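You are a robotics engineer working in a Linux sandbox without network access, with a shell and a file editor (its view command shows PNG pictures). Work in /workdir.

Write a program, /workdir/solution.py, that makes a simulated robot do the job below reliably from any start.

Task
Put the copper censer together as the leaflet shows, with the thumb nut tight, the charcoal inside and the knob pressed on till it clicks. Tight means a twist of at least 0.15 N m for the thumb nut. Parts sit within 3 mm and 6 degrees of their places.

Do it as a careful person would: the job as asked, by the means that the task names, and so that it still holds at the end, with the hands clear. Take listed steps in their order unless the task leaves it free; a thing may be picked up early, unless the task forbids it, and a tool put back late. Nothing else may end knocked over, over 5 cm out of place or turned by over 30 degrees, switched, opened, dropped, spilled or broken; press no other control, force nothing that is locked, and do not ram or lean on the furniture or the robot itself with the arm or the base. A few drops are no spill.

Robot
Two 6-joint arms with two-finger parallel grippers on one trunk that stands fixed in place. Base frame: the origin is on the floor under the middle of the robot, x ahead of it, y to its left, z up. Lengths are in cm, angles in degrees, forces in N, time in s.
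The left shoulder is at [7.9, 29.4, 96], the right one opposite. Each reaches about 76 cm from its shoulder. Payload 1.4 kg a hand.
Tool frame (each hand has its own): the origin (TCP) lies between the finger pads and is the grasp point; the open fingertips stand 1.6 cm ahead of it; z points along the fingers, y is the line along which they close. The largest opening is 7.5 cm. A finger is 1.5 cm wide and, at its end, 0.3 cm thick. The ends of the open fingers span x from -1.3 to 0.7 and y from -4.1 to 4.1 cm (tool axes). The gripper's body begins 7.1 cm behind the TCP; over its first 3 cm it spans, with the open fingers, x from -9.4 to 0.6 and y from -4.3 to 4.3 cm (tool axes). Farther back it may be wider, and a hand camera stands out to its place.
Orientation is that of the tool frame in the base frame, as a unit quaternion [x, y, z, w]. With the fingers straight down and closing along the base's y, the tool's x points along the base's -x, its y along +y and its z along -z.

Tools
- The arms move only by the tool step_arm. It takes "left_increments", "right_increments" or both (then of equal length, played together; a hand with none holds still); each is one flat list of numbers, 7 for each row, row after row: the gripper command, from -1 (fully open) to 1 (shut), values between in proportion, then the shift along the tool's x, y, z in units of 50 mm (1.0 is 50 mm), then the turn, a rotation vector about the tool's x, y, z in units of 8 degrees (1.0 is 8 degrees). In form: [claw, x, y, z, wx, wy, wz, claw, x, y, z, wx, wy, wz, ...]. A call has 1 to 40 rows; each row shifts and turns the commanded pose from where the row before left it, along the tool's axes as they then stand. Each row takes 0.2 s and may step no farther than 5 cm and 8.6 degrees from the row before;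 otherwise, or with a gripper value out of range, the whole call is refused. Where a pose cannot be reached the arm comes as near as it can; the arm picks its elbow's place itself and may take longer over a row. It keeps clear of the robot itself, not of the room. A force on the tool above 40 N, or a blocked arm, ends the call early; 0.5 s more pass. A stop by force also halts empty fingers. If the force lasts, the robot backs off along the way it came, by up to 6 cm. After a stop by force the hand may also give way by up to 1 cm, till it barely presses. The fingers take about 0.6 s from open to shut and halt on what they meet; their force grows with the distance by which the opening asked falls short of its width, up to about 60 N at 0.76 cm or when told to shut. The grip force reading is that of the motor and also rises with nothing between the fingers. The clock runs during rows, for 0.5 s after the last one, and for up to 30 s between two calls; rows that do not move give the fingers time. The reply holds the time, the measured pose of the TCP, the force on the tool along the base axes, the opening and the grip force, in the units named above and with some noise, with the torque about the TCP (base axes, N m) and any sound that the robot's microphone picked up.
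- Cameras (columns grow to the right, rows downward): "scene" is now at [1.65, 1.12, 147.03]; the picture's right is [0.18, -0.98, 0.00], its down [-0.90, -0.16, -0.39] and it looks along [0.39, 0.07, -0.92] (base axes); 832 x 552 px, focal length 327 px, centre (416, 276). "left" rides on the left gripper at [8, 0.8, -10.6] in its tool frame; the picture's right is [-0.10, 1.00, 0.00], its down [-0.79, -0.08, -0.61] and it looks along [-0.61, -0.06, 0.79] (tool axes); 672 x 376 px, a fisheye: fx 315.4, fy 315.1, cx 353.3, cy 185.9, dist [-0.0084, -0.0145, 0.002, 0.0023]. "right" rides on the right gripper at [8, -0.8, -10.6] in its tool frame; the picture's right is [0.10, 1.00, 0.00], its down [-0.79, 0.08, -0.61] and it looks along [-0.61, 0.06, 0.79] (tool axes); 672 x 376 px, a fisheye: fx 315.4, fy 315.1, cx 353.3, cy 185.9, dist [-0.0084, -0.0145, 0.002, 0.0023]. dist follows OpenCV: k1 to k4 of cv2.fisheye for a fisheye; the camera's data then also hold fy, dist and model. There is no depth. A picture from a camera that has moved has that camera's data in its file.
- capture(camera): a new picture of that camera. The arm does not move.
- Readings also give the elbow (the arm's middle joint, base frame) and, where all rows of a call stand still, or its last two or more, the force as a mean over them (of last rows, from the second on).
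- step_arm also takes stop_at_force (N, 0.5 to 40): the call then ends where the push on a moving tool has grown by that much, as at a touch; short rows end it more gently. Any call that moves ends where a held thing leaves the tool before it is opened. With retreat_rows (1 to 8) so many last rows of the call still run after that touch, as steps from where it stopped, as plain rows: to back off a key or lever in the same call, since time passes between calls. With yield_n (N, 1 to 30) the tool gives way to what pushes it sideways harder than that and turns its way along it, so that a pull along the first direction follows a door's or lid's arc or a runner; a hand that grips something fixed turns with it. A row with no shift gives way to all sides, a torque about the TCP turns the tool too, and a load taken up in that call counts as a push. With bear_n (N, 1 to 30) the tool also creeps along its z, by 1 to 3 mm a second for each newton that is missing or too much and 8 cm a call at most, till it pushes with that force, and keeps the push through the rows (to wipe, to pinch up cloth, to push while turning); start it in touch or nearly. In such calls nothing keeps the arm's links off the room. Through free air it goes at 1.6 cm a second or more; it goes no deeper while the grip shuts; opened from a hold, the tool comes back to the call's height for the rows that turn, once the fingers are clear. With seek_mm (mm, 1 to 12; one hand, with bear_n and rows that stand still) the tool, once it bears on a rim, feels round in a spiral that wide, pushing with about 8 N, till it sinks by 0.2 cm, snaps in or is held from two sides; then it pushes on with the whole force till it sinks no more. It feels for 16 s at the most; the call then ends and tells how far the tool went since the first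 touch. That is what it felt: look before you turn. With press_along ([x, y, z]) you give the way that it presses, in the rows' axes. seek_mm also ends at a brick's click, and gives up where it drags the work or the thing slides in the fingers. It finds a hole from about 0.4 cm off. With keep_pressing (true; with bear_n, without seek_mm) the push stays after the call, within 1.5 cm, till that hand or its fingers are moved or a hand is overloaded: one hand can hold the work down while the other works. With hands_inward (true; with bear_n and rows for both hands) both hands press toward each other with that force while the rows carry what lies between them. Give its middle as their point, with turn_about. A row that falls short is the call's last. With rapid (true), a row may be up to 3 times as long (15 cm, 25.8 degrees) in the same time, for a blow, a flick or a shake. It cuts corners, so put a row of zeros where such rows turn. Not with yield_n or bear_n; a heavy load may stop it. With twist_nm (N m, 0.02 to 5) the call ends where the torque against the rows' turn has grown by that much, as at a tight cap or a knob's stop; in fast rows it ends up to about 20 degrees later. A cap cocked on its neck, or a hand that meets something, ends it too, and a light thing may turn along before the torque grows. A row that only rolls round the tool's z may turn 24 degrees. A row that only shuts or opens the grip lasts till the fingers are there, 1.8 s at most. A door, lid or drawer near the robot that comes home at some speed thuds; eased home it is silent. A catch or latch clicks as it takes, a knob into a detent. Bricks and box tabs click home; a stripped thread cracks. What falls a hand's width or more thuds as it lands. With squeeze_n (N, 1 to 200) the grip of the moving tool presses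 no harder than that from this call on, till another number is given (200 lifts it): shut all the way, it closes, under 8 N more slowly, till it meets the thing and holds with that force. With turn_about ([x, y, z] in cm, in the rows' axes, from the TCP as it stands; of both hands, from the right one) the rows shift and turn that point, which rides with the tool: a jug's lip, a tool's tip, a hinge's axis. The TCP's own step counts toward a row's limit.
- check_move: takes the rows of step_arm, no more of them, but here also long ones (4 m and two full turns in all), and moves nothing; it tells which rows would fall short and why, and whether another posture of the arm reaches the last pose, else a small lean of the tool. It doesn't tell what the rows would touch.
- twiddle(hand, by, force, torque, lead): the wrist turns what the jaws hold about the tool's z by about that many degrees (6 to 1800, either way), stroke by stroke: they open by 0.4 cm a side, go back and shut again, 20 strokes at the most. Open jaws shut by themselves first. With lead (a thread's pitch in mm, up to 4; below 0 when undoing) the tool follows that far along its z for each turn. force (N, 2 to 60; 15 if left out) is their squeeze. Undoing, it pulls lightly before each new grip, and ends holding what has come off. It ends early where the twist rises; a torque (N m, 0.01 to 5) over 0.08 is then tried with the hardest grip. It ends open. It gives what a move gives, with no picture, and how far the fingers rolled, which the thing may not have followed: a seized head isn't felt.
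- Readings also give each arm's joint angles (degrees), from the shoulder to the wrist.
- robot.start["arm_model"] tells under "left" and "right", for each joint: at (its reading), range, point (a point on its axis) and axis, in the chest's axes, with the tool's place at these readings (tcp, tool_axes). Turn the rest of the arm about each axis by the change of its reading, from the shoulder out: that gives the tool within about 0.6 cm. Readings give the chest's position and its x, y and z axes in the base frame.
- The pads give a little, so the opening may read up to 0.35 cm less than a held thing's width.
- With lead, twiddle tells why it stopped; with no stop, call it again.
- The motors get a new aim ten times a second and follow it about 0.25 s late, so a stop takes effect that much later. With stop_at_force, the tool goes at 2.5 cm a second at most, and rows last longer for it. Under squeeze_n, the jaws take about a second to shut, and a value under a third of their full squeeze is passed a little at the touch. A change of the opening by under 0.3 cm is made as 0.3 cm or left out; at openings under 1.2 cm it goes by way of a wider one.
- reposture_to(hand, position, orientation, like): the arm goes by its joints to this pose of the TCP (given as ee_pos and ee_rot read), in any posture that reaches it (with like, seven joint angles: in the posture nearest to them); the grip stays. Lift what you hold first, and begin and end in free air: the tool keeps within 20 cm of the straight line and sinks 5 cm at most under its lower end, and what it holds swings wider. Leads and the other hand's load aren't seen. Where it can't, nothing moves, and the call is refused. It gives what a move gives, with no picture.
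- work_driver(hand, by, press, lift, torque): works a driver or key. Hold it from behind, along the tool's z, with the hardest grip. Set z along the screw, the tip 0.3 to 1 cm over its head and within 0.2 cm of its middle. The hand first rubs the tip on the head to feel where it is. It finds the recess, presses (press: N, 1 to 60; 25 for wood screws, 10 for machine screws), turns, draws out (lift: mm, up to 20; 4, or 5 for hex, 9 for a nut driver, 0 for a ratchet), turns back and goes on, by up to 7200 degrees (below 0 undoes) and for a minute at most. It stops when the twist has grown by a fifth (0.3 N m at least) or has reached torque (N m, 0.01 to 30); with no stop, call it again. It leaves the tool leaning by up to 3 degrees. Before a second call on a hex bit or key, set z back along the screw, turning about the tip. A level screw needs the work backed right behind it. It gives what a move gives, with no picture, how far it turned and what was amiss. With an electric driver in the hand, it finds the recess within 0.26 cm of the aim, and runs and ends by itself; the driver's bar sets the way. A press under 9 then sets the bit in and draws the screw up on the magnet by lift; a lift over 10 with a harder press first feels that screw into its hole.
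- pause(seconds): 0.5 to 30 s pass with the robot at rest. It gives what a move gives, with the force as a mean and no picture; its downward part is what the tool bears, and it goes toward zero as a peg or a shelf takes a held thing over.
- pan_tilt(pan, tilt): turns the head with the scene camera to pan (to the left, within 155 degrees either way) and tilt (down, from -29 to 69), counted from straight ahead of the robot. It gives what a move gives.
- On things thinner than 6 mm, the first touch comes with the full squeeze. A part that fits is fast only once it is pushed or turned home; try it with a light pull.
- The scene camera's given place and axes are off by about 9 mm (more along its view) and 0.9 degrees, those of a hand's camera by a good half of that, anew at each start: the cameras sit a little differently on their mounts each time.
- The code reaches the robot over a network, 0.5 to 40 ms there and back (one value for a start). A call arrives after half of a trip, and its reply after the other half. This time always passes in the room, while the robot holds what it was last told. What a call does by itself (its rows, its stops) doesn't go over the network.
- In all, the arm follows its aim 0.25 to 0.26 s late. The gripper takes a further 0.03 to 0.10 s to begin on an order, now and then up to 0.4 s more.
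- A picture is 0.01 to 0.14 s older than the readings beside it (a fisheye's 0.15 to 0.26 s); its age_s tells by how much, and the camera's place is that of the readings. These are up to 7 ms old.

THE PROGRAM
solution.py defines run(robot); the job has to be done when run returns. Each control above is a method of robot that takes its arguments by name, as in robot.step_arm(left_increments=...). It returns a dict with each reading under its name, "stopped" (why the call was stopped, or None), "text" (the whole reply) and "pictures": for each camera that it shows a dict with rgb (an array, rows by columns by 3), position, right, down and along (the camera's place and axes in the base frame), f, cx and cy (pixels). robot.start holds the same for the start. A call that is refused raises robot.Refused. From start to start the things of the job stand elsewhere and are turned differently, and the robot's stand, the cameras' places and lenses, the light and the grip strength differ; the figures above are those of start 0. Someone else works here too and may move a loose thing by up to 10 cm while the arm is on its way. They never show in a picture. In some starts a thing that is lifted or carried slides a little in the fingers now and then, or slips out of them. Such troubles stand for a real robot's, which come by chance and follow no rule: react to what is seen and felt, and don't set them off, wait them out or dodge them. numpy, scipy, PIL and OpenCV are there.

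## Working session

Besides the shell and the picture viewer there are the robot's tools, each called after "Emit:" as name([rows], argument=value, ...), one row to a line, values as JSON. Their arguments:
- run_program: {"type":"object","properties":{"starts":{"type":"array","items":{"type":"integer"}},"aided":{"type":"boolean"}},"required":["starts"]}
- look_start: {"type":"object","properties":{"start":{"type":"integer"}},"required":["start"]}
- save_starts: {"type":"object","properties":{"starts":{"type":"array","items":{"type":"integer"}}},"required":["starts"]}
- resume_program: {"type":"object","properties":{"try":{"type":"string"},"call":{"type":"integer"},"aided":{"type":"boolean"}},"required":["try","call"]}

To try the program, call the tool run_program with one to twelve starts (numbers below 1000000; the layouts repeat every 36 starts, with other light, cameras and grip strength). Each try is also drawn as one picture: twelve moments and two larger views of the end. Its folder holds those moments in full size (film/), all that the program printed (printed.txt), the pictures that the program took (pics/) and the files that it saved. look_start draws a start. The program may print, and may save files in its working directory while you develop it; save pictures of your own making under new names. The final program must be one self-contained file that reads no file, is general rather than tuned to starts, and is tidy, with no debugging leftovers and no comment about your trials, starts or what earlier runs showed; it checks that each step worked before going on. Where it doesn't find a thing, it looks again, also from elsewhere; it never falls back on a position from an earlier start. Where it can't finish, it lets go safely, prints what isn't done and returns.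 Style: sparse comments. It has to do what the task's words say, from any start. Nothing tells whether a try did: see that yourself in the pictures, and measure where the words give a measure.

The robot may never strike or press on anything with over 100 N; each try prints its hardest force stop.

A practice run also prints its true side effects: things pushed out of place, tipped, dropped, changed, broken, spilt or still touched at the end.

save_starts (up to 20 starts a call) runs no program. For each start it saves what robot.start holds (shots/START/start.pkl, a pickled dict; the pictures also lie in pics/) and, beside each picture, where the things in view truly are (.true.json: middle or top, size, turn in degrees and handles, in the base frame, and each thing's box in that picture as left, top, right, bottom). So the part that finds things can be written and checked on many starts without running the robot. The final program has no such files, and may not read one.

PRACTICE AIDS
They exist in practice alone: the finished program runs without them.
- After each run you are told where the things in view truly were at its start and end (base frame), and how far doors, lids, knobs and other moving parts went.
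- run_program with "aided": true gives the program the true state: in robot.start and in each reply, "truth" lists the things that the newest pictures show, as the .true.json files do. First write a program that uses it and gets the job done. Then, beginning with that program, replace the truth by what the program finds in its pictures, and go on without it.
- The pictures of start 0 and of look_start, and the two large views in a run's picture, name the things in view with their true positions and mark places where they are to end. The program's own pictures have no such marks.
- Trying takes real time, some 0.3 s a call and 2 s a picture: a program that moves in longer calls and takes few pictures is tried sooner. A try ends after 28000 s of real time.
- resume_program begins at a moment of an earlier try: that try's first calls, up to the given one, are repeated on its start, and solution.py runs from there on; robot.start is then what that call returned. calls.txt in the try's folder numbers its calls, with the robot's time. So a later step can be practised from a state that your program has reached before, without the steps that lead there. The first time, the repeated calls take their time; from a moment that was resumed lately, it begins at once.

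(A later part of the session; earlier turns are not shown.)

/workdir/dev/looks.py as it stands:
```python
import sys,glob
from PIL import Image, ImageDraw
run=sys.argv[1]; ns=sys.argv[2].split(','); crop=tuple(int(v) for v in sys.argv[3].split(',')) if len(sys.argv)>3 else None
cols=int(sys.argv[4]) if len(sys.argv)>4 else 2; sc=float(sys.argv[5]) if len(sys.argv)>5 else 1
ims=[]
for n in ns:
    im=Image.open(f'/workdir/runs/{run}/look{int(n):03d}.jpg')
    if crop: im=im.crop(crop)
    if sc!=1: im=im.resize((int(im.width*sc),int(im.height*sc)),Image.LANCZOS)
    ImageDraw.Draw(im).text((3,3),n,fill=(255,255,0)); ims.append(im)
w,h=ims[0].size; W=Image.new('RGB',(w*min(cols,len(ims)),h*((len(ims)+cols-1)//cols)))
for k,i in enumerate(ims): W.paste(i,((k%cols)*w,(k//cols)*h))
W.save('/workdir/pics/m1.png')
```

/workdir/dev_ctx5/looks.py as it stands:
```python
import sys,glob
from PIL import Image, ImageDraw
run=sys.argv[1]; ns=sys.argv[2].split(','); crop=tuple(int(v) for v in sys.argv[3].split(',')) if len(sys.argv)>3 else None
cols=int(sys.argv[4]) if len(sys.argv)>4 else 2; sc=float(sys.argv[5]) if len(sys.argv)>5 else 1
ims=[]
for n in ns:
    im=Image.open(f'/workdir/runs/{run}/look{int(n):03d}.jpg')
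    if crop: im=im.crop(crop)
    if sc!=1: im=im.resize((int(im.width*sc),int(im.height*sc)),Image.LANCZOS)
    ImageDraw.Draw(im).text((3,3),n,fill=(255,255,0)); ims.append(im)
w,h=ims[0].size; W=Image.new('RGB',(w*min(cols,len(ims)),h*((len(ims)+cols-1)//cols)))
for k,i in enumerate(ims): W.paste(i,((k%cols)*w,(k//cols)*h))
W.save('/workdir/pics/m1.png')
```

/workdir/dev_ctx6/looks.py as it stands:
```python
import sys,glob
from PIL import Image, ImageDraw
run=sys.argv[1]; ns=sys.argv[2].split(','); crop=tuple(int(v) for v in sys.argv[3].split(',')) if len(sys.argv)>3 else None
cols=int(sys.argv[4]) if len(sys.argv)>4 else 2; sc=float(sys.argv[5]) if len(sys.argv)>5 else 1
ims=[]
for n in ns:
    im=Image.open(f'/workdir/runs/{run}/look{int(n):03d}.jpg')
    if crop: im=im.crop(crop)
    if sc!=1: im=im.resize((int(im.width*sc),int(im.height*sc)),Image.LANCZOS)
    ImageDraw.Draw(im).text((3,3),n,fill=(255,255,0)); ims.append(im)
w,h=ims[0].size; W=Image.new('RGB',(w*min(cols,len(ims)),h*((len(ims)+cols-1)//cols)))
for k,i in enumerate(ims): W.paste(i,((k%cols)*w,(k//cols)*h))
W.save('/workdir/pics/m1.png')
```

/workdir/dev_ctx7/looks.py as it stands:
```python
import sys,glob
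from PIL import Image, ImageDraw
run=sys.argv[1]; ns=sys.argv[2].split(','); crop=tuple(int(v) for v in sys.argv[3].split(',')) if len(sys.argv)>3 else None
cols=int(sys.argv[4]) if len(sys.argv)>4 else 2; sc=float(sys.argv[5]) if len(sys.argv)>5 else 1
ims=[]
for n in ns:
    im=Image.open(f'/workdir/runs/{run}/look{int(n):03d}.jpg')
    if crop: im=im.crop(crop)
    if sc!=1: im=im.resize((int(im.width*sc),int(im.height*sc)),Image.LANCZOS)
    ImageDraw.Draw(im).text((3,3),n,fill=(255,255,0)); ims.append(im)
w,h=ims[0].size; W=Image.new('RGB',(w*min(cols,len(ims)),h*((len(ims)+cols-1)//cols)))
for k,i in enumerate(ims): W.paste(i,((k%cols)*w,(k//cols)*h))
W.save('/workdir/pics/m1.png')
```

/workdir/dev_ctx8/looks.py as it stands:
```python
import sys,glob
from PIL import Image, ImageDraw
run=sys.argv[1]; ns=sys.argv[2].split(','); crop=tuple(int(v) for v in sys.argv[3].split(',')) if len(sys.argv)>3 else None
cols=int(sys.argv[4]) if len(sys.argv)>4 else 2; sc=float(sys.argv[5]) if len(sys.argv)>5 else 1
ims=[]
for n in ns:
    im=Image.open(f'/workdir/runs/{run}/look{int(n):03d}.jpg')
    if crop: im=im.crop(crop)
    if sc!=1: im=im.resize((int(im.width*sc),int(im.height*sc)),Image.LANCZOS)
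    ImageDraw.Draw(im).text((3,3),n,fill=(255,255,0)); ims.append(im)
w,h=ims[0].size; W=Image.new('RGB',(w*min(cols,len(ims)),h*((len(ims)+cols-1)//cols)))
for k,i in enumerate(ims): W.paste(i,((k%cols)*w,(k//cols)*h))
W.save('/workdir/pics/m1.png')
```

```bash
cd /workdir && cat dev/plan.py; cat dev/x5.py dev/t20.py
```

```text
Grip = namedtuple('Grip', 'height opening squeeze width weight lean most_lean release')
GRIPS = {'foot': Grip(5.2, 3.5, 60, 0.55, 8, 15, 45, 0.6),
         'stem': Grip(3.3, 5.0, 60, 2.7, 0.2, 15, 28, 0.6),
         'dish': Grip(0.9, 7.5, 40, 5.55, 0.5, 15, 28, 0.6),
         'bowl': Grip(4.0, 2.6, 60, 0.45, 1.5, 15, 28, 0.6),
         'nut': Grip(1.1, 4.8, 50, 2.6, 0.5, 10, 18, 0.7),
         'pan': Grip(2.6, 7.2, 20, 4.9, 0.8, 15, 28, 0.45),
         'disc': Grip(1.3, 5.4, 10, 3.2, 0.1, 15, 22, 0.4),
         'lid': Grip(4.9, 4.0, 50, 1.6, 1.5, 15, 28, 0.6),
         'knob': Grip(1.3, 4.6, 60, 2.35, 0.1, 10, 20, 0.6)}
PAD, TIP, FAR_TIP = np.array([[0.0, 0.0, 1.0], [0.7, 0.0, 1.6], [-0.2, 0.0, 1.6]])
RIM, RIM_SLOPE, NUT_REACH = 4.5, 11, 49.5
FINGER_BALLS = np.array([[0.3, 0.15, 1.3, 0.35], [0.2, 0.25, 0.2, 0.5], [-1.0, 0.25, 0.0, 0.45], [0.0, 0.5, -1.5, 0.8],
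                         [-2.3, 0.5, -1.5, 0.7], [-0.4, 0.9, -3.5, 1.2], [-4.0, 0.9, -3.5, 1.1], [-0.8, 1.4, -6.0, 1.6],
                         [-4.0, 1.4, -6.0, 1.6], [-6.5, 1.4, -6.0, 1.5]])
BODY_BALLS = np.array([[x, y, -8.7, 1.7] for x in (-1.0, -4.4, -7.8) for y in (-2.8, 0, 2.8)]
                      + [[8.8, 0, -11.6, 3.2], [4.0, 0, -11.5, 2.0], [-4.3, 0, -13.5, 4.0], [-4.3, 0, -20, 4.5]])


def grasp_pose(name, at, yaw, lean, side):
    """The tool's pose to hold a part that stands at `at`; the bowl is pinched by its rim, on the left or right."""
    R = attitude(yaw, lean, -RIM_SLOPE * side)
    return at + UP * GRIPS[name].height + side * RIM * attitude(yaw, 0)[:, 1] - R @ PAD, R


def taking_pose(part, yaw, lean, side):
    """The same for a part as it lies, with the angles in its own axes and the fingertips clear of the table."""
    p, R = (part.axes() @ v for v in grasp_pose(part.name, np.zeros(3), yaw, lean, side))
    tip = part.at[2] + p[2] + min(TIP @ R[2], FAR_TIP @ R[2]) - abs(R[2, 1]) * GRIPS[part.name].opening / 2
    return part.at + p + UP * max(TABLE + 0.1 - tip, 0), R


def least_lean(arm, p):
    """How far the tool has to lean for the arm to reach these points with ease."""
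    lean = np.radians(np.arange(0, 61))
    out = np.linalg.norm(p[..., :2] - arm.base, axis=-1)[..., None] + 4.3 * np.cos(lean) - 24.1 * np.sin(lean) - 2
    up = p[..., 2:] + 24.1 * np.cos(lean) + 4.3 * np.sin(lean) - 96
    return (np.hypot(out, up) > 48.6).sum(-1)


def hand_balls(width, hold=None):
    finger = FINGER_BALLS + [0, width / 2, 0, 0]
    balls = [finger, finger * [1, -1, 1, 1], BODY_BALLS]
    if hold is not None:
        for share in (0.5, 1.0):
            balls.append(np.c_[hold.at + ring(12) @ hold.axes().T * hold.shape.radius * share, np.full(12, 0.1)])
    return np.vstack(balls)


def posts(bodies):
    """Upright cylinders (x, y, radius, top) that enclose the bodies."""
    out = []
    for body in bodies:
        x, y, z = body.middle()
        radius = body.shape.radius + body.spare + np.linalg.norm((body.at - [x, y, z])[:2]) / 2
        out += [[x, y, radius, body.top()]] if body.shape.solid else \
            [[x, y, radius, body.at[2] + SEATS['stem']], [x, y, 0.3 + body.spare, body.top()]]
    return np.array(out).reshape(-1, 4)


def room(p, R, balls, bodies, leaflet):
    """The least gap between the hand and the bodies, the leaflet, the robot's shelf and the table, for one or many poses."""
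    c = p[..., None, :] + balls[:, :3] @ np.swapaxes(R, -1, -2)
    gaps = [np.where((c[..., 1] > leaflet[1]) & (c[..., 1] < leaflet[2]),
                     0.92 * (leaflet[0] - c[..., 0]) + 0.39 * (c[..., 2] - TABLE), 99),
            np.hypot(np.maximum(c[..., 0] - 16, 0), np.maximum(np.abs(c[..., 2] - 87) - 4, 0)),
            np.where(balls[:, 2] < -7, c[..., 2] - TABLE + np.sign(balls[:, 0]), 99)]
    for x, y, radius, top in posts(bodies):
        aside, above = np.hypot(c[..., 0] - x, c[..., 1] - y) - radius, c[..., 2] - top
        gaps.append(np.where((aside > 0) & (above > 0), np.hypot(aside, above), np.maximum(aside, above)))
    return (np.min(gaps, 0) - balls[:, 3]).min(-1)


Route = namedtuple('Route', 'cost arm lean side yaw end_yaw end tilt', defaults=[0])
EXTRA_MOVE, HOPELESS = 25, 1000


class Planner(Bench):
    """Chooses the arm, the grasp and the places on the table."""

    def best_yaw(self, arm, name, at, leans, side, bodies, rise):
        """The cheapest clear heading for holding a part at `at` and up to `rise` above: (cost, yaw), or None."""
        if least_lean(arm, grasp_pose(name, at + UP * rise, arm.heading(at), leans[0], side)[0]) > max(*leans, 0) + 2:
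            return None
        options, balls = [], hand_balls(GRIPS[name].opening)
        for twist in (0, 12, -12, 25, -25, 40, -40, 60, -60, 85, -85)[7 * (min(leans) < -10):]:
            poses = [grasp_pose(name, at, arm.heading(at) + twist, lean, side) for lean in leans]
            gap = min(room(p + UP * [[0], [5]], R, balls, bodies, self.bounds[2]).min() for p, R in poses)
            if gap > 0.3:
                options.append((0.3 * abs(twist) + 20 * max(1.5 - gap, 0), twist, poses))
            if gap > 1.5 and min(leans) >= 0:
                break
        for cost, twist, poses in sorted(options, key=lambda option: option[0]):
            if all(arm.reaches(p, R, rise) for p, R in poses):
                return cost, arm.heading(at) + twist
        return None

    def route(self, part, start, end, bodies):
        """The best way for one hand to take a part from `start` to `end`, on the table or on the censer; or None."""
        grip, best, on_censer = GRIPS[part.name], None, end[2] > TABLE + 1
        most = grip.most_lean + self.leeway if on_censer else 47 + self.leeway // 2
        rise = max(ROD - SEATS[part.name], 0) + 1.5 if on_censer else 2.0
        for lean in [*range(grip.lean, most, 4), most]:
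            cost = lean + 0.08 * max(lean - 23, 0) ** 2
            for arm in self.arms:
                if part.name == 'nut' and on_censer and np.linalg.norm(end[:2] - arm.base) > NUT_REACH + self.leeway / 10:
                    continue
                for side in (1, -1) if part.name == 'bowl' else (0,):
                    if best and best.cost < cost:
                        return best
                    first = self.best_yaw(arm, part.name, start, [lean], side, bodies, 2.0)
                    last = first and self.best_yaw(arm, part.name, end, [lean], side,
                                                   [body for body in bodies if not (on_censer and body.fitted)], rise)
                    if last and (not best or cost + first[0] + 2 * last[0] < best.cost):
                        best = Route(cost + first[0] + 2 * last[0], arm, lean, side, first[1], last[1], end)
        return best

    def spots(self, part, bodies):
        """Places on the table for a part, and their gaps to each of the bodies."""
        front, (low, high), leaflet = self.bounds
        radius = part.shape.radius
        xs, ys = np.arange(max(front + radius + 1.5, 30), 64, 1.0), np.arange(low + radius, high - radius, 1.0)
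        spots = np.stack(np.meshgrid(xs, ys, [TABLE]), -1).reshape(-1, 3)
        spots = spots[spots[:, 0] + radius + 3 < leaflet[0]]
        gaps = [np.linalg.norm((spots - body.at)[:, :2], axis=1) - radius - body.shape.radius - body.spare * (not body.fitted)
                for body in bodies]
        return spots, np.array(gaps).reshape(len(bodies), len(spots))

    def free_place(self, arm, part, leans, side):
        """The roomiest place where the hand can hold the part at each of these leans, with its heading; or None."""
        others = self.others(part)
        spots, gaps = self.spots(part, others)
        cost = 3 * np.maximum(least_lean(arm, spots + UP * 9) - max(min(leans), 0), 0) - np.minimum(gaps.min(0), 9)
        cost += 0.1 * np.abs(np.linalg.norm(spots[:, :2] - arm.base, axis=1) - 41) + 0.05 * np.linalg.norm(spots - part.at, axis=1)
        cost[gaps.min(0) < 1.5] = np.inf
        for _ in range(40):
            if np.isinf(cost.min(initial=np.inf)):
                break
            spot = spots[cost.argmin()]
            way = self.best_yaw(arm, part.name, spot, leans, side, others, 2.0)
            if way:
                return spot, way[1]
            cost[np.linalg.norm(spots - spot, axis=1) < 2.5] = np.inf
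        return None

    def staging(self, part, site, now, then):
        """A route to a place from where one hand can take the part on to the censer, costed with that; or None."""
        grip, seat, best = GRIPS[part.name], site + UP * SEATS[part.name], None
        spots, gaps = self.spots(part, now + then)
        leans, taking, giving = (np.array([least_lean(arm, at + UP * (grip.height + 4)) for arm in self.arms])
                                 for at in (spots, part.at[None], seat[None]))
        onward, gap = np.maximum(leans, giving).min(0), gaps.min(0)
        cost = np.maximum(np.maximum(leans, taking).min(0), grip.lean) + np.maximum(onward, grip.lean)
        cost = cost + 4 * np.maximum(6 - gap, 0) + 2 * np.maximum(16 - np.linalg.norm(spots - site, axis=1), 0)
        cost += 0.1 * np.linalg.norm(spots - part.at, axis=1)
        cost[(gap < 1.8) | (onward > grip.most_lean + self.leeway)] = np.inf
        for _ in range(15):
            if cost.min(initial=np.inf) > (best.cost - EXTRA_MOVE - 8 if best else HOPELESS):
                break
            k = cost.argmin()
            last = self.route(part, spots[k], seat, then)
            first = last and self.route(part, part.at, spots[k], now)
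            total = first and first.cost + last.cost + 4 * max(6 - gap[k], 0) + EXTRA_MOVE
            if first and (not best or total < best.cost):
                best = first._replace(cost=total)
            cost[np.linalg.norm(spots - spots[k], axis=1) < 3] = np.inf
        return best

    def next_move(self, part, site, bodies):
        """The route straight to the censer, or to a better place first; None if there is neither."""
        direct = self.route(part, part.at, site + UP * SEATS[part.name], bodies)
        if direct and direct.cost < 75:
            return direct
        return min(filter(None, [direct, self.staging(part, site, bodies, bodies)]), key=lambda r: r.cost, default=None)

    def unblocking_move(self, part, site):
        """A loose part that keeps this one from the censer, with the route that takes it away; or None."""
        for other in sorted(self.others(part), key=lambda other: np.linalg.norm(other.at - part.at)):
            route = not other.fitted and self.next_move(part, site, [body for body in self.others(part) if body is not other])
            if route:
                kept_clear = [Part(part.name, np.r_[at[:2], TABLE], spare=3) for at in (part.at, route.end)]
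                away = self.staging(other, site, self.others(other), self.others(other) + kept_clear)
                if away:
                    return other, away
        return None

    def at_turn(self, part, site):
        """What will stand on the table when it is this part's turn; the censer with room to spare."""
        earlier = list(SEATS)[:list(SEATS).index(part.name)]
        stack = [Part(name, site + UP * SEATS[name], fitted=True, spare=1.2) for name in earlier]
        return stack + [other for other in self.others(part) if other.name not in earlier]

    def clearing_moves(self, site):
        """The moves that bring the foot to the site and leave no part barred by the growing censer, with their cost."""
        foot, cost, moves = self.parts['foot'], 0, []
        before = {part: part.at for part in self.standing()}
        loose = [part for part in self.standing() if not part.fitted]
        barring = [part for part in loose if np.linalg.norm(part.at - site) < foot.shape.radius + part.shape.radius + 1.2]
        for part in barring + [foot] + [part for part in loose if part not in barring]:
            then = self.at_turn(part, site)
            if part is foot:
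                if np.linalg.norm(site - foot.at) < 1:
                    continue
                route = self.route(foot, foot.at, site, self.others(foot))
                cost += EXTRA_MOVE
            else:
                route = part not in barring and self.next_move(part, site, then)
                if route:
                    cost += route.cost
                    continue
                route = self.staging(part, site, self.others(part), then)
            cost += route.cost if route else HOPELESS * (1 + (part is foot or part in barring))
            if route:
                moves.append((part, route))
                part.at = route.end
        for part, at in before.items():
            part.at = at
        return cost, moves

    def choose_site(self):
        """Where to build: the likeliest places are each thought through to the end of the job."""
        foot = self.parts['foot']
        spots, gaps = self.spots(foot, self.others(foot))
        spots, gaps = np.vstack([foot.at, spots]), np.c_[np.full(len(gaps), 9), gaps]
        far = np.array([np.linalg.norm(spots[:, :2] - arm.base, axis=1) for arm in self.arms])
        strain = 4 * np.maximum(36 - far.min(0), 0) + 5 * np.maximum(far.min(0) - 44, 0)
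        strain[far.min(0) > NUT_REACH - 1.5] += HOPELESS
        promise = strain + 2 * np.clip(far.max(0) - 46, 0, 20) + (40 * (gaps < 1.2) + 1.5 * np.clip(4 - gaps, 0, 3)).sum(0)
        promise[0] = strain[0] - 100
        best = (np.inf, foot.at)
        for _ in range(14):
            k = promise.argmin()
            best = min(best, (strain[k] + self.clearing_moves(spots[k])[0], spots[k]), key=lambda b: b[0])
            promise[np.linalg.norm(spots - spots[k], axis=1) < 3] = np.inf
        return best[1]

def run(robot):
    B = Builder(robot); t0 = time.time(); normal = dict(STAGES)
    k = int(abs(robot.start['right_ee_pos'][0]) * 100) % 2
    try:
        B.persist(B.get_bearings)
        B.persist(B.place_foot)
        for name in ('nut', 'stem', 'dish', 'knob', 'bowl', 'pan', 'disc'):
            part = B.parts[name]
            try:
                for goal in LIES[name]:
                    dbg('STEP tip', name, goal, round(time.time() - t0))
                    STAGES.clear(); STAGES.update({0: (200, 15), 90: (100, 6), 180: (200, 15), goal: (0, 15 if goal == 180 else 6)})
                    for _ in range(2):
                        route = B.turning_route(part)
                        if not route: raise Trouble('no route')
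                        B.shift_part(part, route); part.fallen = True
                        B.lies_seen(route.arm, part)
                        if abs(abs(route.tilt) - goal) < 20: break
                    keep = resting(part.shape, part.middle(), part.heading(), goal)
                    for arm in B.arms: B.park(arm)
                    B.scene()
                    B.inspect(part)
                    dbg('INSPECTED', name, part.tilt(), part.middle() - TRUTH[name]['centre'], TRUTH[name])
                    if abs(part.tilt() - TRUTH[name]['tilt']) > 20 and abs(goal - TRUTH[name]['tilt']) < 20: part.at, part.up = keep.at, keep.up
                STAGES.clear(); STAGES.update(normal)
                dbg('STEP right', name, round(time.time() - t0))
                B.set_upright(part)
                dbg('RIGHTED', name, TRUTH[name]['tilt'])
            except Trouble as e:
                dbg('RETRY', e); STAGES.clear(); STAGES.update(normal)
                try: B.recover()
                except Trouble as e: dbg('RETRY2', e)
        for arm in B.arms: B.park(arm)
        B.scene()
    except Trouble as e: print('TROUBLE', e); dbg('TROUBLE', e)
    finally: savelog()
exec(open('/workdir/dev/plantest.py').read().split("if __name__")[0])
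def two(job):
    st,seed=job; B,fr,lf=setup(st,seed); rng=B.rng; out=[]
    B.place_foot(); site=B.seat('foot')
    for n in list(SEATS)[1:]:
        p=B.parts[n]
        if n in LIES and rng.random()<.5:
            at0=p.at.copy(); tilt=rng.choice(LIES[n])
            for _ in range(100):
                at=at0+np.r_[rng.normal(0,3,2),0]
                if at[0]>fr+p.shape.radius and all(np.linalg.norm((o.at-at)[:2])>o.shape.radius+p.shape.radius+1 for o in B.others(p)): break
            b=resting(p.shape,at,rng.uniform(0,360),tilt); p.at,p.up=b.at,b.up; t=time.time(); s=f'{n}{tilt}@{min(np.linalg.norm(at[:2]-a.base) for a in B.arms):.0f}'
            for k in range(6):
                if p.tilt()<1: break
                r=B.turning_route(p)
                if not r: s+=' FAIL'; p.at,p.up=at0,UP; break
                s+=f' {r.arm.name[0]}{r.lean}>{r.lean+r.tilt}({r.tilt})'
                b=resting(p.shape,r.end,r.end_yaw+rng.normal(0,3),90*round(r.tilt/90)); p.at,p.up=b.at,b.up
            else: s+=' LOOP'; p.at,p.up=at0,UP
            out.append(s+f' {time.time()-t:.0f}s')
        try: B.fetch(n)
        except Trouble as e: out.append('NOFETCH '+n)
        p.fitted=True; p.at=B.seat(n)
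    return f'{st}.{seed} '+' | '.join(out)
if __name__=='__main__':
    for r in Pool(2).imap(two,[(st,int(sys.argv[1])) for st in [int(a) for a in sys.argv[2:]] or range(36)]): print(r,flush=True)
```

```bash
cd /workdir && python3 dev/looks.py 037_start257 179,190 && grep -h "slipped" runs/03[1-7]_start*/dbg.txt | grep RETRY | sed 's/^[0-9]* //' | sort | uniq -c; ls -d runs/03[1-7]_start* | wc -l
```

```text
      2 RETRY the ash dish slipped out of the fingers
      2 RETRY the bowl slipped out of the fingers
      4 RETRY the fire pan slipped out of the fingers
      2 RETRY the foot slipped out of the fingers
      4 RETRY the thumb nut slipped out of the fingers
75
```

View /workdir/pics/m1.png

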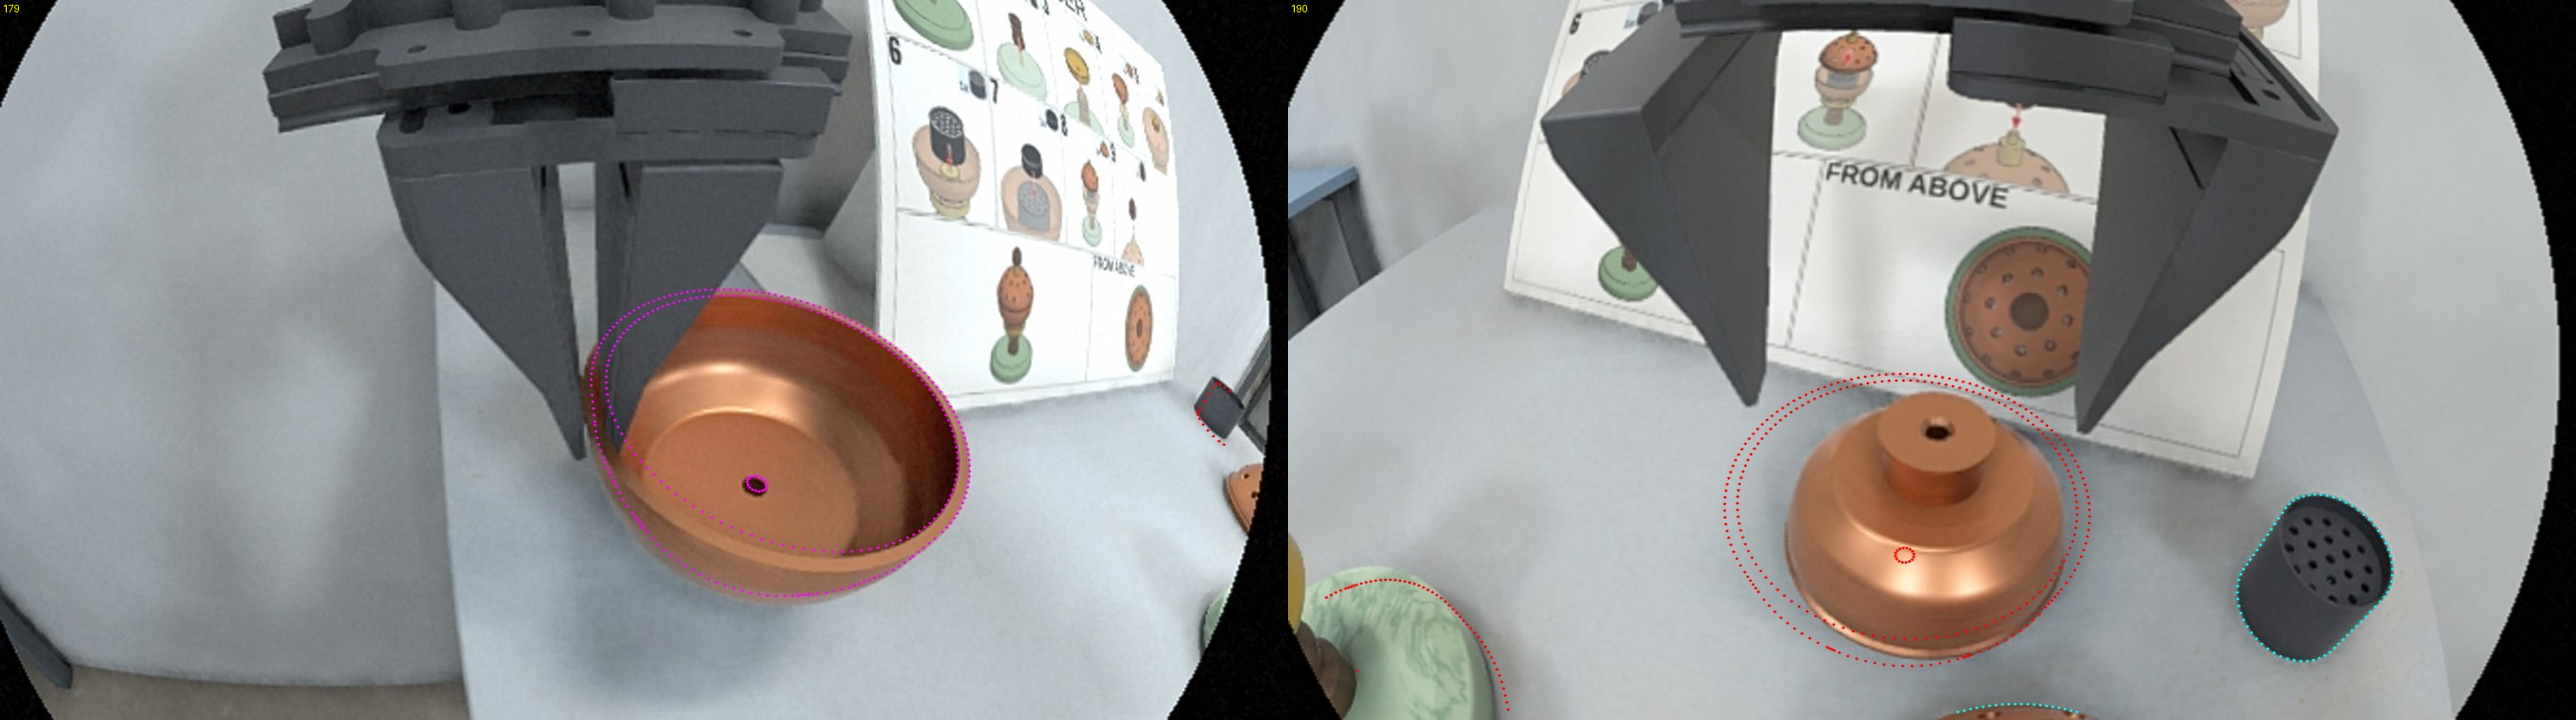

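```bash
cd /workdir && cat dev/vision.py dev/sight.py
```

```text
class Camera:
    """A picture with the place of the camera that took it."""

    def __init__(self, shot):
        self.rgb = np.asarray(shot['rgb'], np.float32)
        self.size = np.array(self.rgb.shape[1::-1])
        self.at = np.array(shot['position'], float)
        self.R = Rotation.from_matrix(np.array([shot['right'], shot['down'], shot['along']]).T).as_matrix()
        self.f = np.array([shot['f'], shot.get('fy', shot['f'])])
        self.centre = np.array([shot['cx'], shot['cy']])
        self.dist = np.array(shot['dist']) if shot.get('model') == 'fisheye' else None

    def bend(self, angle):
        return angle * (1 + sum(k * angle ** (2 * i + 2) for i, k in enumerate(self.dist)))

    def project(self, points):
        c = (points - self.at) @ self.R
        if self.dist is None:
            return c[..., :2] / np.maximum(c[..., 2:], 1e-3) * self.f + self.centre
        r = np.maximum(np.hypot(c[..., :1], c[..., 1:2]), 1e-9)
        return c[..., :2] / r * self.bend(np.minimum(np.arctan2(r, c[..., 2:]), 1.5)) * self.f + self.centre

    def rays(self, pixels):
        m = (pixels - self.centre) / self.f
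        if self.dist is None:
            return unit(np.concatenate([m, np.ones_like(m[..., :1])], -1)) @ self.R.T
        r = np.maximum(np.linalg.norm(m, axis=-1, keepdims=True), 1e-9)
        angle = r.copy()
        for _ in range(6):
            angle += r - self.bend(angle)
        return np.concatenate([m / r * np.sin(angle), np.cos(angle)], -1) @ self.R.T

    def sees(self, pixels, margin=3):
        inside = np.all((pixels >= margin) & (pixels < self.size - margin), -1)
        if self.dist is not None:
            inside &= np.linalg.norm((pixels - self.centre) / self.f, axis=-1) < 1.03
        return inside


def sample(image, pixels):
    pixels = pixels.astype(np.float32)
    return cv2.remap(image, pixels[..., 0], pixels[..., 1], cv2.INTER_LINEAR, borderMode=cv2.BORDER_REPLICATE)


class Shape:
    """A solid of revolution. Each piece is a material with its profile (r, z), run with the solid on the left."""

    def __init__(self, *pieces, creases=(), solid=True, mark=None):
        a, b, stuff, joined = [], [], [], []
        for material, profile in pieces:
            profile = np.array(profile, float).reshape(-1, 2)
            a += list(profile[:-1])
            b += list(profile[1:])
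            stuff += [material] * (len(profile) - 1)
            joined += [True] * (len(profile) - 2) + [False]
        self.solid, self.mark, self.creases = solid, mark, np.array(creases, float).reshape(-1, 2)
        self.a, self.b, self.stuff = np.array(a), np.array(b), np.array(stuff)
        self.run = unit(self.b - self.a)
        self.normal = np.c_[self.run[:, 1], -self.run[:, 0]]
        self.radius, self.height = np.maximum(self.a, self.b).max(0)
        self.corners = [i for i in np.flatnonzero(joined) if self.run[i] @ self.normal[i + 1] > 0]

    def depth(self, up):
        """How far the shape reaches below the middle of its underside when its axis stands along `up`."""
        return (np.r_[self.a, self.b] @ [np.hypot(up[0], up[1]), -up[2]]).max()

    def hit(self, eye, rays):
        """Distance along each ray to the surface and the piece of the profile that it meets; in the shape's frame."""
        d = rays[:, None, :]
        nr, nz = self.normal.T
        c = (self.normal * self.a).sum(1)
        g0, g1 = c - nz * eye[2], -nz * d[..., 2]
        A = nr ** 2 * (d[..., 0] ** 2 + d[..., 1] ** 2) - g1 ** 2
        B = nr ** 2 * (d[..., 0] * eye[0] + d[..., 1] * eye[1]) - g0 * g1
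        C = nr ** 2 * (eye[0] ** 2 + eye[1] ** 2) - g0 ** 2
        square = np.where(np.abs(nr) < 1e-6, 0, B * B - A * C)
        root = np.sqrt(np.maximum(square, 0))
        best = np.full(A.shape, np.inf)
        for sign in (-1, 1):
            t = (-B + sign * root) / np.where(np.abs(A) < 1e-12, 1e-12, A)
            r = np.hypot(eye[0] + t * d[..., 0], eye[1] + t * d[..., 1]) - self.a[:, 0]
            z = eye[2] + t * d[..., 2] - self.a[:, 1]
            along = r * self.run[:, 0] + z * self.run[:, 1]
            on = (square >= 0) & (t > 0) & (np.abs(r * nr + z * nz) < 1e-4)
            on &= (along >= 0) & (along <= np.linalg.norm(self.b - self.a, axis=1))
            best = np.where(on, np.minimum(best, t), best)
        return best.min(1), best.argmin(1)

    def edges(self, eye, gap):
        """Points where an edge may show, with tangent, outward way, piece of the profile and whether it is a crease."""
        rho, phi0 = max(np.hypot(eye[0], eye[1]), 1e-6), np.arctan2(eye[1], eye[0])
        nr, nz = self.normal.T
        level = nr * self.a[:, 0] - nz * (eye[2] - self.a[:, 1])
        out = []

        def add(r, z, phi, n, circle, i, crease):
            c, s, o = np.cos(phi + phi0), np.sin(phi + phi0), np.ones_like(phi)
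            tangent = [-s, c, 0 * o] if circle else [self.run[i, 0] * c, self.run[i, 0] * s, self.run[i, 1] * o]
            out.append(np.c_[r * c, r * s, z * o, *tangent, n[0] * c, n[0] * s, n[1] * o, i * o, crease * o])

        def around(r):
            n = max(12, int(2 * np.pi * r / gap))
            return (np.arange(n) + 0.5) * 2 * np.pi / n

        for i in self.corners:
            phi = around(self.b[i, 0])
            phi = phi[(nr[i] * rho * np.cos(phi) > level[i]) != (nr[i + 1] * rho * np.cos(phi) > level[i + 1])]
            add(*self.b[i], phi, self.normal[i] + self.normal[i + 1], True, i, False)
        for i in np.flatnonzero((nr > 0.05) & (np.abs(level) < nr * rho)):
            n = int(np.linalg.norm(self.b[i] - self.a[i]) / gap + 0.5)
            r, z = (self.a[i] + (np.arange(n)[:, None] + 0.5) / max(n, 1) * (self.b[i] - self.a[i])).T
            for sign in (-1, 1):
                add(r, z, np.full(n, sign * np.arccos(level[i] / (nr[i] * rho))), self.normal[i], False, i, False)
        for r, z in self.creases:
            add(r, z, around(max(r, 0.6)), (-1, 0), True, np.linalg.norm(self.b - (r, z), axis=1).argmin(), True)
        out = np.vstack(out)
        return out[:, :3], out[:, 3:6], out[:, 6:9], out[:, 9].astype(int), out[:, 10] > 0


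class Body:
    """A shape standing at `at` (the middle of its underside), with its axis along `up`."""

    def __init__(self, shape, at, up=UP):
        self.shape, self.at, self.up = shape, np.array(at, float), unit(np.array(up, float))

    def axes(self):
        x = unit(np.cross([0.0, 1.0, 0.0] if abs(self.up[1]) < 0.9 else UP, self.up))
        return np.c_[x, np.cross(self.up, x), self.up]

    def point(self, height):
        return self.at + height * self.up

    def middle(self):
        return self.point(self.shape.height / 2)

    def top(self):
        return self.at[2] + self.shape.depth(-self.up)

    def tilt(self):
        return np.degrees(np.arctan2(np.hypot(self.up[0], self.up[1]), self.up[2]))

    def heading(self):
        """The heading of a hand that leans as the body does."""
        return np.degrees(np.arctan2(-self.up[1], -self.up[0]))

    def moved(self, R, shift):
        return Body(self.shape, R @ self.at + shift, R @ self.up)

    def hit(self, eye, rays):
        R = self.axes()
        return self.shape.hit((eye - self.at) @ R, rays @ R)

    def overlaps(self, other, eye):
        ways = [body.middle() - eye for body in (self, other)]
        sizes = [np.hypot(body.shape.radius, body.shape.height / 2) for body in (self, other)]
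        spread = sum(np.arcsin(min(size / np.linalg.norm(way), 1)) for size, way in zip(sizes, ways))
        return unit(ways[0]) @ unit(ways[1]) > np.cos(spread)

    def outline(self, cam, others=(), gap=2.5):
        """Visible edge points: in space, in the picture, their outward normals there, materials, and creases."""
        R = self.axes()
        pixel = np.linalg.norm(self.middle() - cam.at) / cam.f[0]
        X, tangent, way, piece, crease = self.shape.edges((cam.at - self.at) @ R, gap * pixel)
        X, tangent, way = X @ R.T + self.at, tangent @ R.T, way @ R.T
        far = np.linalg.norm(X - cam.at, axis=1)
        out = unit(np.cross(tangent, X - cam.at))
        out *= np.where((out * way).sum(1) < 0, -1, 1)[:, None]
        keep = self.hit(cam.at, unit(X - cam.at + out * 0.004 * ~crease[:, None]))[0] > far - 0.12
        behind, what = self.hit(cam.at, unit(X + 1.5 * pixel * out - cam.at))
        stuff = self.shape.stuff[piece]
        keep &= crease | np.isinf(behind) | (self.shape.stuff[what] != stuff)
        for other in filter(lambda other: self.overlaps(other, cam.at), others):
            for step in (-2, 2):
                behind, what = other.hit(cam.at, unit(X + step * pixel * out - cam.at))
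                keep &= behind > far
                if step > 0:
                    keep &= crease | np.isinf(behind) | (other.shape.stuff[what] != stuff)
        uv = cam.project(X)
        along = unit(cam.project(X + 0.01 * tangent) - uv + 1e-12)
        normal = np.c_[along[:, 1], -along[:, 0]]
        normal *= np.sign(((cam.project(X + 0.01 * out) - uv) * normal).sum(1))[:, None]
        keep &= cam.sees(uv)
        return X[keep], uv[keep], normal[keep], stuff[keep], crease[keep]


def resting(shape, place, yaw, tilt):
    """A tipped shape that touches the table, with its middle over a place."""
    up = tipping(yaw, tilt) @ UP
    return Body(shape, np.r_[place[:2] - up[:2] * shape.height / 2, TABLE + shape.depth(up)], up)


def ramp(x, a, b):
    return np.clip((x - a) / (b - a), 0, 1)


def table_colour(cam):
    """The grey of the table's middle, which the other colours are measured against."""
    grid = np.stack(np.meshgrid(np.arange(43, 55, 0.5), np.arange(-20, 20, 0.5), [TABLE]), -1).reshape(1, -1, 3)
    uv = cam.project(grid)
    px = sample(cv2.blur(cam.rgb, (3, 3)), uv)[cam.sees(uv)]
    px = px[px.mean(1) > 0.6 * np.percentile(px.mean(1), 75)]
    tint = np.log((px[:, 0] + px[:, 1] + 8) / (px[:, 2] + 4))
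    return np.median(px[tint <= np.percentile(tint, 50)], 0)


def materials(cam, grey):
    """For each material, a map of how much each pixel looks like it."""
    c = np.log((cv2.GaussianBlur(cam.rgb, (0, 0), 0.7) + 4) / (grey + 4)).astype(np.float32)
    u, v, light = c[..., 0] - c[..., 1], c[..., 1] - c[..., 2], c[..., 1]
    yellow = ramp(v - 1.3 * u, 0.12, 0.32)
    red = ramp(u, 0.14, 0.22) * (1 - yellow)
    shiny = u + 0.25 * light
    smooth = cv2.GaussianBlur(np.dstack([u, v]), (0, 0), 1.0)
    return {'green': ramp(u, -0.035, -0.075) * ramp(v, 0.03, 0.09) * ramp(light, -1.1, -0.8),
            'brass': yellow * ramp(u, 0.0, 0.08),
            'copper': red * ramp(shiny, 0.12, 0.24),
            'wood': red * ramp(shiny, 0.36, 0.22) * ramp(light, -0.25, -0.5),
            'black': ramp(light, -0.65, -0.9) * ramp(u, 0.2, 0.1),
            'light': light, 'red': u,
            'table': ramp(np.abs(smooth[..., 0]), 0.09, 0.05) * ramp(np.abs(smooth[..., 1]), 0.08, 0.05)
            * ramp(light, -0.8, -0.6) * ramp(light, 0.3, 0.2)}


def stuff_along(cam, stuff, pixels):
    out = np.zeros(pixels.shape[:2], np.float32)
    for material in set(stuff):
        out[stuff == material] = sample(cam.looks[material], pixels[stuff == material])
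    return out


def stuff_across(cam, stuff, inner, outer):
    """How much both sides of an edge look like its material.

    Where shadow, sheen or mirrored copper spoil the colour of black and wooden parts, the other side is the measure."""
    (dark, light), (tint, red) = ([sample(cam.looks[key], side) for side in (inner, outer)] for key in ('light', 'red'))
    black, wood = (stuff == 'black')[:, None], (stuff == 'wood')[:, None]
    mirroring = black * ramp(dark, -1.2, -1.6) * ramp(tint, 0.6, 0.45) * ramp(red - tint, 0.08, 0.2)
    sheen = black * ramp(light - dark, 0.2, 0.4) * ramp(np.abs(tint), 0.1, 0.06)
    sheen = (sheen + wood * ramp(tint - red, 0.08, 0.14) * ramp(tint, 0.3, 0.2)) * ramp(dark, -0.3, -0.5)
    alike = np.where(black, ramp(light - dark, 0.4, 0.15), 1)
    return np.maximum(stuff_along(cam, stuff, inner), np.maximum(mirroring, sheen)), stuff_along(cam, stuff, outer) * alike


def search(cam, bodies, reach, others=(), scales=(1.0,)):
    """Slide the bodies' outline over the picture, up to `reach` cm; gives the best score and the shift in space."""
    uv, normal, stuff, core = [], [], [], []
    for body in bodies:
        _, at, out, material, crease = body.outline(cam, [b for b in [*bodies, *others] if b is not body])
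        uv, normal, stuff = [*uv, *at[~crease]], [*normal, *out[~crease]], [*stuff, *material[~crease]]
        core += list((at[~crease] + cam.project(body.middle())) / 2)
    if len(uv) < 12:
        return None, np.zeros(3)
    uv, normal, stuff, core = (np.array(v)[::1 + len(uv) // 90] for v in (uv, normal, stuff, core))
    middle = np.mean([body.middle() for body in bodies], 0)
    far, centre = np.linalg.norm(middle - cam.at), cam.project(middle)
    pixel = far / cam.f[0]
    band = np.clip(0.14 * max(body.shape.radius for body in bodies) / pixel, 1.5, 4)
    n = min(int(reach / pixel / (0.6 * band)) + 1, 60)
    steps = np.arange(-n, n + 1) * 0.6 * band
    shifts = np.stack(np.meshgrid(steps, steps), -1).reshape(1, -1, 2)
    best = (-1.0, None, None)
    for scale in scales:
        at, deep = (centre + (p - centre) * scale for p in (uv, core))
        inner, outer = stuff_across(cam, stuff, *((at + side * band * normal)[:, None] + shifts for side in (-1, 1)))
        within = stuff_along(cam, stuff, deep[:, None] + shifts)
        shown = 1 - sample(cam.hidden, at[:, None] + shifts)
        share = 0.25 * (len(bodies) == 1 and bodies[0].shape.solid)
        score = (shown * ((1 - share) * inner + share * within - outer)).sum(0)
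        score /= np.maximum(shown.sum(0), 0.45 * len(at))
        if score.max() > best[0]:
            best = (float(score.max()), shifts[0, score.argmax()], scale)
    score, shift, scale = best
    return score, cam.at + cam.rays(centre + shift) * far / scale - middle


def match(cam, body, others, reach):
    """Look across the outline for the picture's edges; gives the points, normals, offsets in pixels and weights."""
    X, uv, normal, stuff, crease = body.outline(cam, others)
    keep = sample(cam.hidden, uv[None])[0] < 0.5 if len(X) else slice(None)
    X, uv, normal, stuff, crease = X[keep], uv[keep], normal[keep], stuff[keep], crease[keep]
    if not len(X):
        return X, normal, np.zeros(0), np.zeros(0), crease
    s = np.arange(-reach - 3, reach + 3.1, 0.5)
    line = uv[:, None] + s[:, None] * normal[:, None]
    beside = normal[:, None, ::-1] * [1, -1]
    colour = sum(sample(cam.rgb, line + k * beside) for k in (-1, 0, 1)) / 3
    change = colour[:, 8:-4] - colour[:, 4:-8]
    slope = np.linalg.norm(colour[:, 2:] - colour[:, :-2], axis=2)
    slope = cv2.GaussianBlur(slope, (5, 1), 1.0)
    inside, outside = stuff_across(cam, stuff, line[:, 1:-11], line[:, 11:-1])
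    fits = np.where(crease[:, None], inside * ramp(-change.sum(2) / (colour[:, 4:-8].sum(2) + 20), 0.03, 0.3),
                    np.clip(inside - outside, 0, 1))
    mid = slope[:, 5:-5]
    peak = (mid >= slope[:, 4:-6]) & (mid > slope[:, 6:-4])
    merit = peak * fits * np.sqrt(mid) * np.exp(-0.5 * (s[6:-6] / reach) ** 2)
    rows, k = np.arange(len(X)), merit.argmax(1)
    a, b, c = (slope[rows, k + 5 + i] for i in (-1, 0, 1))
    offset = s[k + 6] + 0.25 * (a - c) / np.minimum(a - 2 * b + c, -1e-6)
    weight = (merit[rows, k] > 0) * ramp(fits[rows, k], 0.15, 0.6) * ramp(b, 2, 9)
    return X, normal, np.where(weight > 0, offset, 0), weight, crease


def pull(cam, X, normal):
    """How many pixels each edge point moves along its normal for each cm that it moves in space."""
    uv = cam.project(X)
    return np.stack([((cam.project(X + 1e-3 * e) - uv) * normal).sum(1) * 1e3 for e in np.eye(3)], 1)


def on_edges(offset, weight, crease):
    """How many points of an outline lie on an edge of the picture."""
    return ((weight > 0.05) & (np.abs(offset) < 1.0) & ~crease).sum()


def evidence(cam, body, others, reach):
    """The edges found for a body: points, pulls, offsets, weights for a fit, and the share that fits."""
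    X, normal, offset, weight, crease = match(cam, body, others, reach)
    share = on_edges(offset, weight, crease) / max((~crease).sum(), 15)
    weight = weight / (1 + (offset / (0.25 * reach)) ** 2) ** 2
    return X, pull(cam, X, normal), offset, weight / 0.4 ** 2 / (1 + weight.sum() / 50), share


def fit_body(cam, body, others, loose, tilt, reaches=(6, 4, 3, 2, 2)):
    """Fit a body's place and axis to the picture, within about `loose` cm and `tilt` degrees of where it is."""
    prior = np.diag(1 / np.r_[np.ones(3) * loose, np.ones(3) * np.radians(tilt)] ** 2)
    middle, x = body.middle(), np.zeros(6)
    for reach in (*reaches, 0):
        fitted = body.moved(turn(x[3:]), middle + x[:3] - turn(x[3:]) @ middle)
        if reach:
            X, G, offset, weight, share = evidence(cam, fitted, others, reach)
            J = np.c_[G, np.cross(X - middle - x[:3], G)]
            x += np.linalg.solve(J.T @ (J * weight[:, None]) + prior, J.T @ (weight * offset) - prior @ x)
    return fitted, share


def find_mark(cam, part):
    """The level shift at which the picture best shows a black part's round mark, and how clearly."""
    height, radius, sign, reach = part.shape.mark
    steps = np.arange(-reach, reach, 0.025)
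    shifts = np.stack(np.meshgrid(steps, steps, [0]), -1).reshape(-1, 1, 3)
    shifts = shifts[np.linalg.norm(shifts[:, 0], axis=1) < reach]
    blue = np.log(cv2.GaussianBlur(cam.rgb[..., 2], (0, 0), 0.7) + 4)
    circles = [cam.project(part.point(height) + shifts + ring(48) @ part.axes().T * (radius + band)) for band in (-0.09, 0.09)]
    shown = 1 - sample(cam.hidden, circles[1])
    contrast = (shown * np.tanh(4 * sign * (sample(blue, circles[0]) - sample(blue, circles[1])))).sum(1)
    contrast /= np.maximum(shown.sum(1), 24)
    best = contrast > contrast.max() - 0.01
    return np.median(shifts[best, 0], 0), contrast.max()


def inner_edges(cam, body):
    """How clearly the picture has edges along the circles inside a body's outline, more than just beside them."""
    image, scores = np.log(cv2.GaussianBlur(cam.rgb, (0, 0), 0.7) + 12), [0.0]
    for r, z in np.unique(body.shape.b[body.shape.b[:, 0] > 0.1], axis=0):
        X = body.point(z) + ring(48) @ body.axes().T * r
        uv = cam.project(X)
        normal = unit(np.roll(uv, 1, 0) - np.roll(uv, -1, 0))[:, ::-1] * [1, -1]
        line = uv[:, None] + np.arange(-4.5, 4.6, 1.5)[:, None] * normal[:, None]
        shown = body.hit(cam.at, unit(X - cam.at))[0] > np.linalg.norm(X - cam.at, axis=1) - 0.12
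        shown &= (sample(cam.hidden, line) < 0.5).all(1) & cam.sees(uv)
        if r > 0.5:
            shown &= np.isfinite(body.hit(cam.at, cam.rays(line[:, [0, -1]]).reshape(-1, 3))[0]).reshape(-1, 2).all(1)
        colour = sample(image, line)
        steps = np.linalg.norm(colour[:, 2:] - colour[:, :-2], axis=2)
        scores.append((shown * np.tanh(8 * (steps[:, 2] - (steps[:, 0] + steps[:, 4]) / 2))).mean())
    return sum(scores)
```

```bash
cd /workdir && cat dev/ed.py && grep -n "GRIPS\[" dev/{motion,plan,hands,right,task}.py | cut -c1-170; cat dev/plantest.py
```

```text
def sub(f,a,b):
    f='/workdir/dev/'+f+'.py'; s=open(f).read(); assert s.count(a)==1,(f,s.count(a),a); open(f,'w').write(s.replace(a,b))
def between(f,a,b,new):
    f='/workdir/dev/'+f+'.py'; s=open(f).read(); assert s.count(a)==1,(f,a); i=s.index(a); j=s.index(b,i+1) if b else len(s); open(f,'w').write(s[:i]+new+s[j:])
dev/motion.py:154:        if self.load and (lost or self.width < 0.5 * GRIPS[self.load.name].width):
dev/plan.py:25:    return at + UP * GRIPS[name].height + side * RIM * attitude(yaw, 0)[:, 1] - R @ PAD, R
dev/plan.py:31:    tip = part.at[2] + p[2] + min(TIP @ R[2], FAR_TIP @ R[2]) - abs(R[2, 1]) * GRIPS[part.name].opening / 2
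dev/plan.py:87:        options, balls = [], hand_balls(GRIPS[name].opening)
dev/plan.py:102:        grip, best, on_censer = GRIPS[part.name], None, end[2] > TABLE + 1
dev/plan.py:150:        grip, seat, best = GRIPS[part.name], site + UP * SEATS[part.name], None
dev/hands.py:142:        arm, grip = route.arm, GRIPS[part.name]
dev/right.py:57:        balls, grasps = hand_balls(GRIPS[part.name].opening), []
dev/task.py:168:        self.let_go(arm, GRIPS[part.name].release)
dev/task.py:177:        arm.claw, arm.route = 1 - 2 * GRIPS[part.name].opening / FULL_OPEN, route
dev/task.py:200:        arm.grip(0, GRIPS[name].squeeze / 4)
dev/task.py:267:            self.let_go(nut.route.arm, GRIPS['nut'].release)
dev/task.py:272:        nut, grip = self.parts['nut'], GRIPS['nut']
dev/task.py:304:        nut, lean = self.parts['nut'], GRIPS['nut'].lean
exec(open('/workdir/dev/lib.py').read())
for _f in ('hands','right','task'): exec(compile(open(f'/workdir/dev/{_f}.py').read(), _f+'.py', 'exec'))
import time
from multiprocessing import Pool
class FakeRobot:
    def __init__(s,st): s.start=pickle.load(open(f'/workdir/shots/{st}/start.pkl','rb'))
class Sim(Builder):
    def pick(self,p,r):
        f=lambda y,at: f"/{y-r.arm.heading(at):.0f}" if abs(y-r.arm.heading(at))>1 else ''
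        self.out.append(f"{p.name}:{r.arm.name[0]}{r.lean}{f(r.yaw,p.at)}"+('' if r.end[2]>TABLE+1 else '>')+('!'*(self.leeway//5)))
        p.at=r.end+np.r_[self.rng.normal(0,.2,2),0]*(r.end[2]<TABLE+1)*self.noisy
    def put_down(self,*a): pass
def setup(st,seed=0):
    B=Sim(FakeRobot(st)); T=truth_of(st); B.rng=rng=np.random.default_rng(seed*100+st); B.out=[]; B.noisy=k=seed>0
    g=np.r_[rng.normal(0,.7,2),0]*k
    B.parts={n:Part(n,T[n]+g+np.r_[rng.normal(0,.2,2),0]*k) for n in T}
    for a in B.arms: a.twist=np.radians(rng.normal(0,2,3))*k; a.shift=rng.normal(0,.4,3)*k
    fr=min(p.at[0]-p.shape.radius for p in B.parts.values()); lf=None
    for c in ['scene','left','right']:
        for x in json.load(open(f'/workdir/shots/{st}/pics/000_{c}.true.json'))['things']:
            if x['name']=='leaflet': lf=x['centre']
    leaf=(lf[0]-10.6,lf[1]-24,lf[1]+24) if lf else (max(max(p.at[0]+p.shape.radius for p in B.parts.values())+3,fr+28),-25,25)
    B.bounds=(fr-1,(min(p.at[1]-p.shape.radius for p in B.parts.values()),max(p.at[1]+p.shape.radius for p in B.parts.values())),leaf)
    return B,fr,lf
def one(job):
    st,seed=job; t=time.time(); B,fr,lf=setup(st,seed); rng=B.rng
    try:
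        B.place_foot(); site=B.seat('foot'); B.out.insert(0,f"{site[:2].round()} d{min(np.linalg.norm(site[:2]-a.base) for a in B.arms):.0f}")
        moved=rng.choice(list(SEATS)[1:]) if seed>1 else None
        for n in list(SEATS)[1:]:
            p=B.parts[n]
            if n==moved:
                for _ in range(100):
                    at=p.at+np.r_[unit(rng.normal(0,1,2))*rng.uniform(4,10),0]
                    if at[0]>fr+p.shape.radius and at[0]+p.shape.radius+2<B.bounds[2][0] and min(np.linalg.norm(at[:2]-a.base) for a in B.arms)<63 and all(np.linalg.norm((o.at-at)[:2])>o.shape.radius+p.shape.radius+1.5 for o in B.others(p)): p.at=at; B.out.append(f'(moved to {at[:2].round()})'); break
            B.fetch(n); p.fitted=True; p.at=B.seat(n)
            if n=='nut' and seed:
                d=np.r_[rng.normal(0,1,2),0]
                for q in B.groups()[0]: q.at=q.at+d
    except Trouble as e: B.out.append('FAIL '+str(e))
    return f"{st}.{seed} "+' '.join(B.out)+f' {time.time()-t:.0f}s'
if __name__=='__main__':
    seeds=[int(a) for a in sys.argv[1].split(',')]
    for r in Pool(2).imap(one,[(st,s) for s in seeds for st in [int(a) for a in sys.argv[2:]] or range(36)]): print(r,flush=True)
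```

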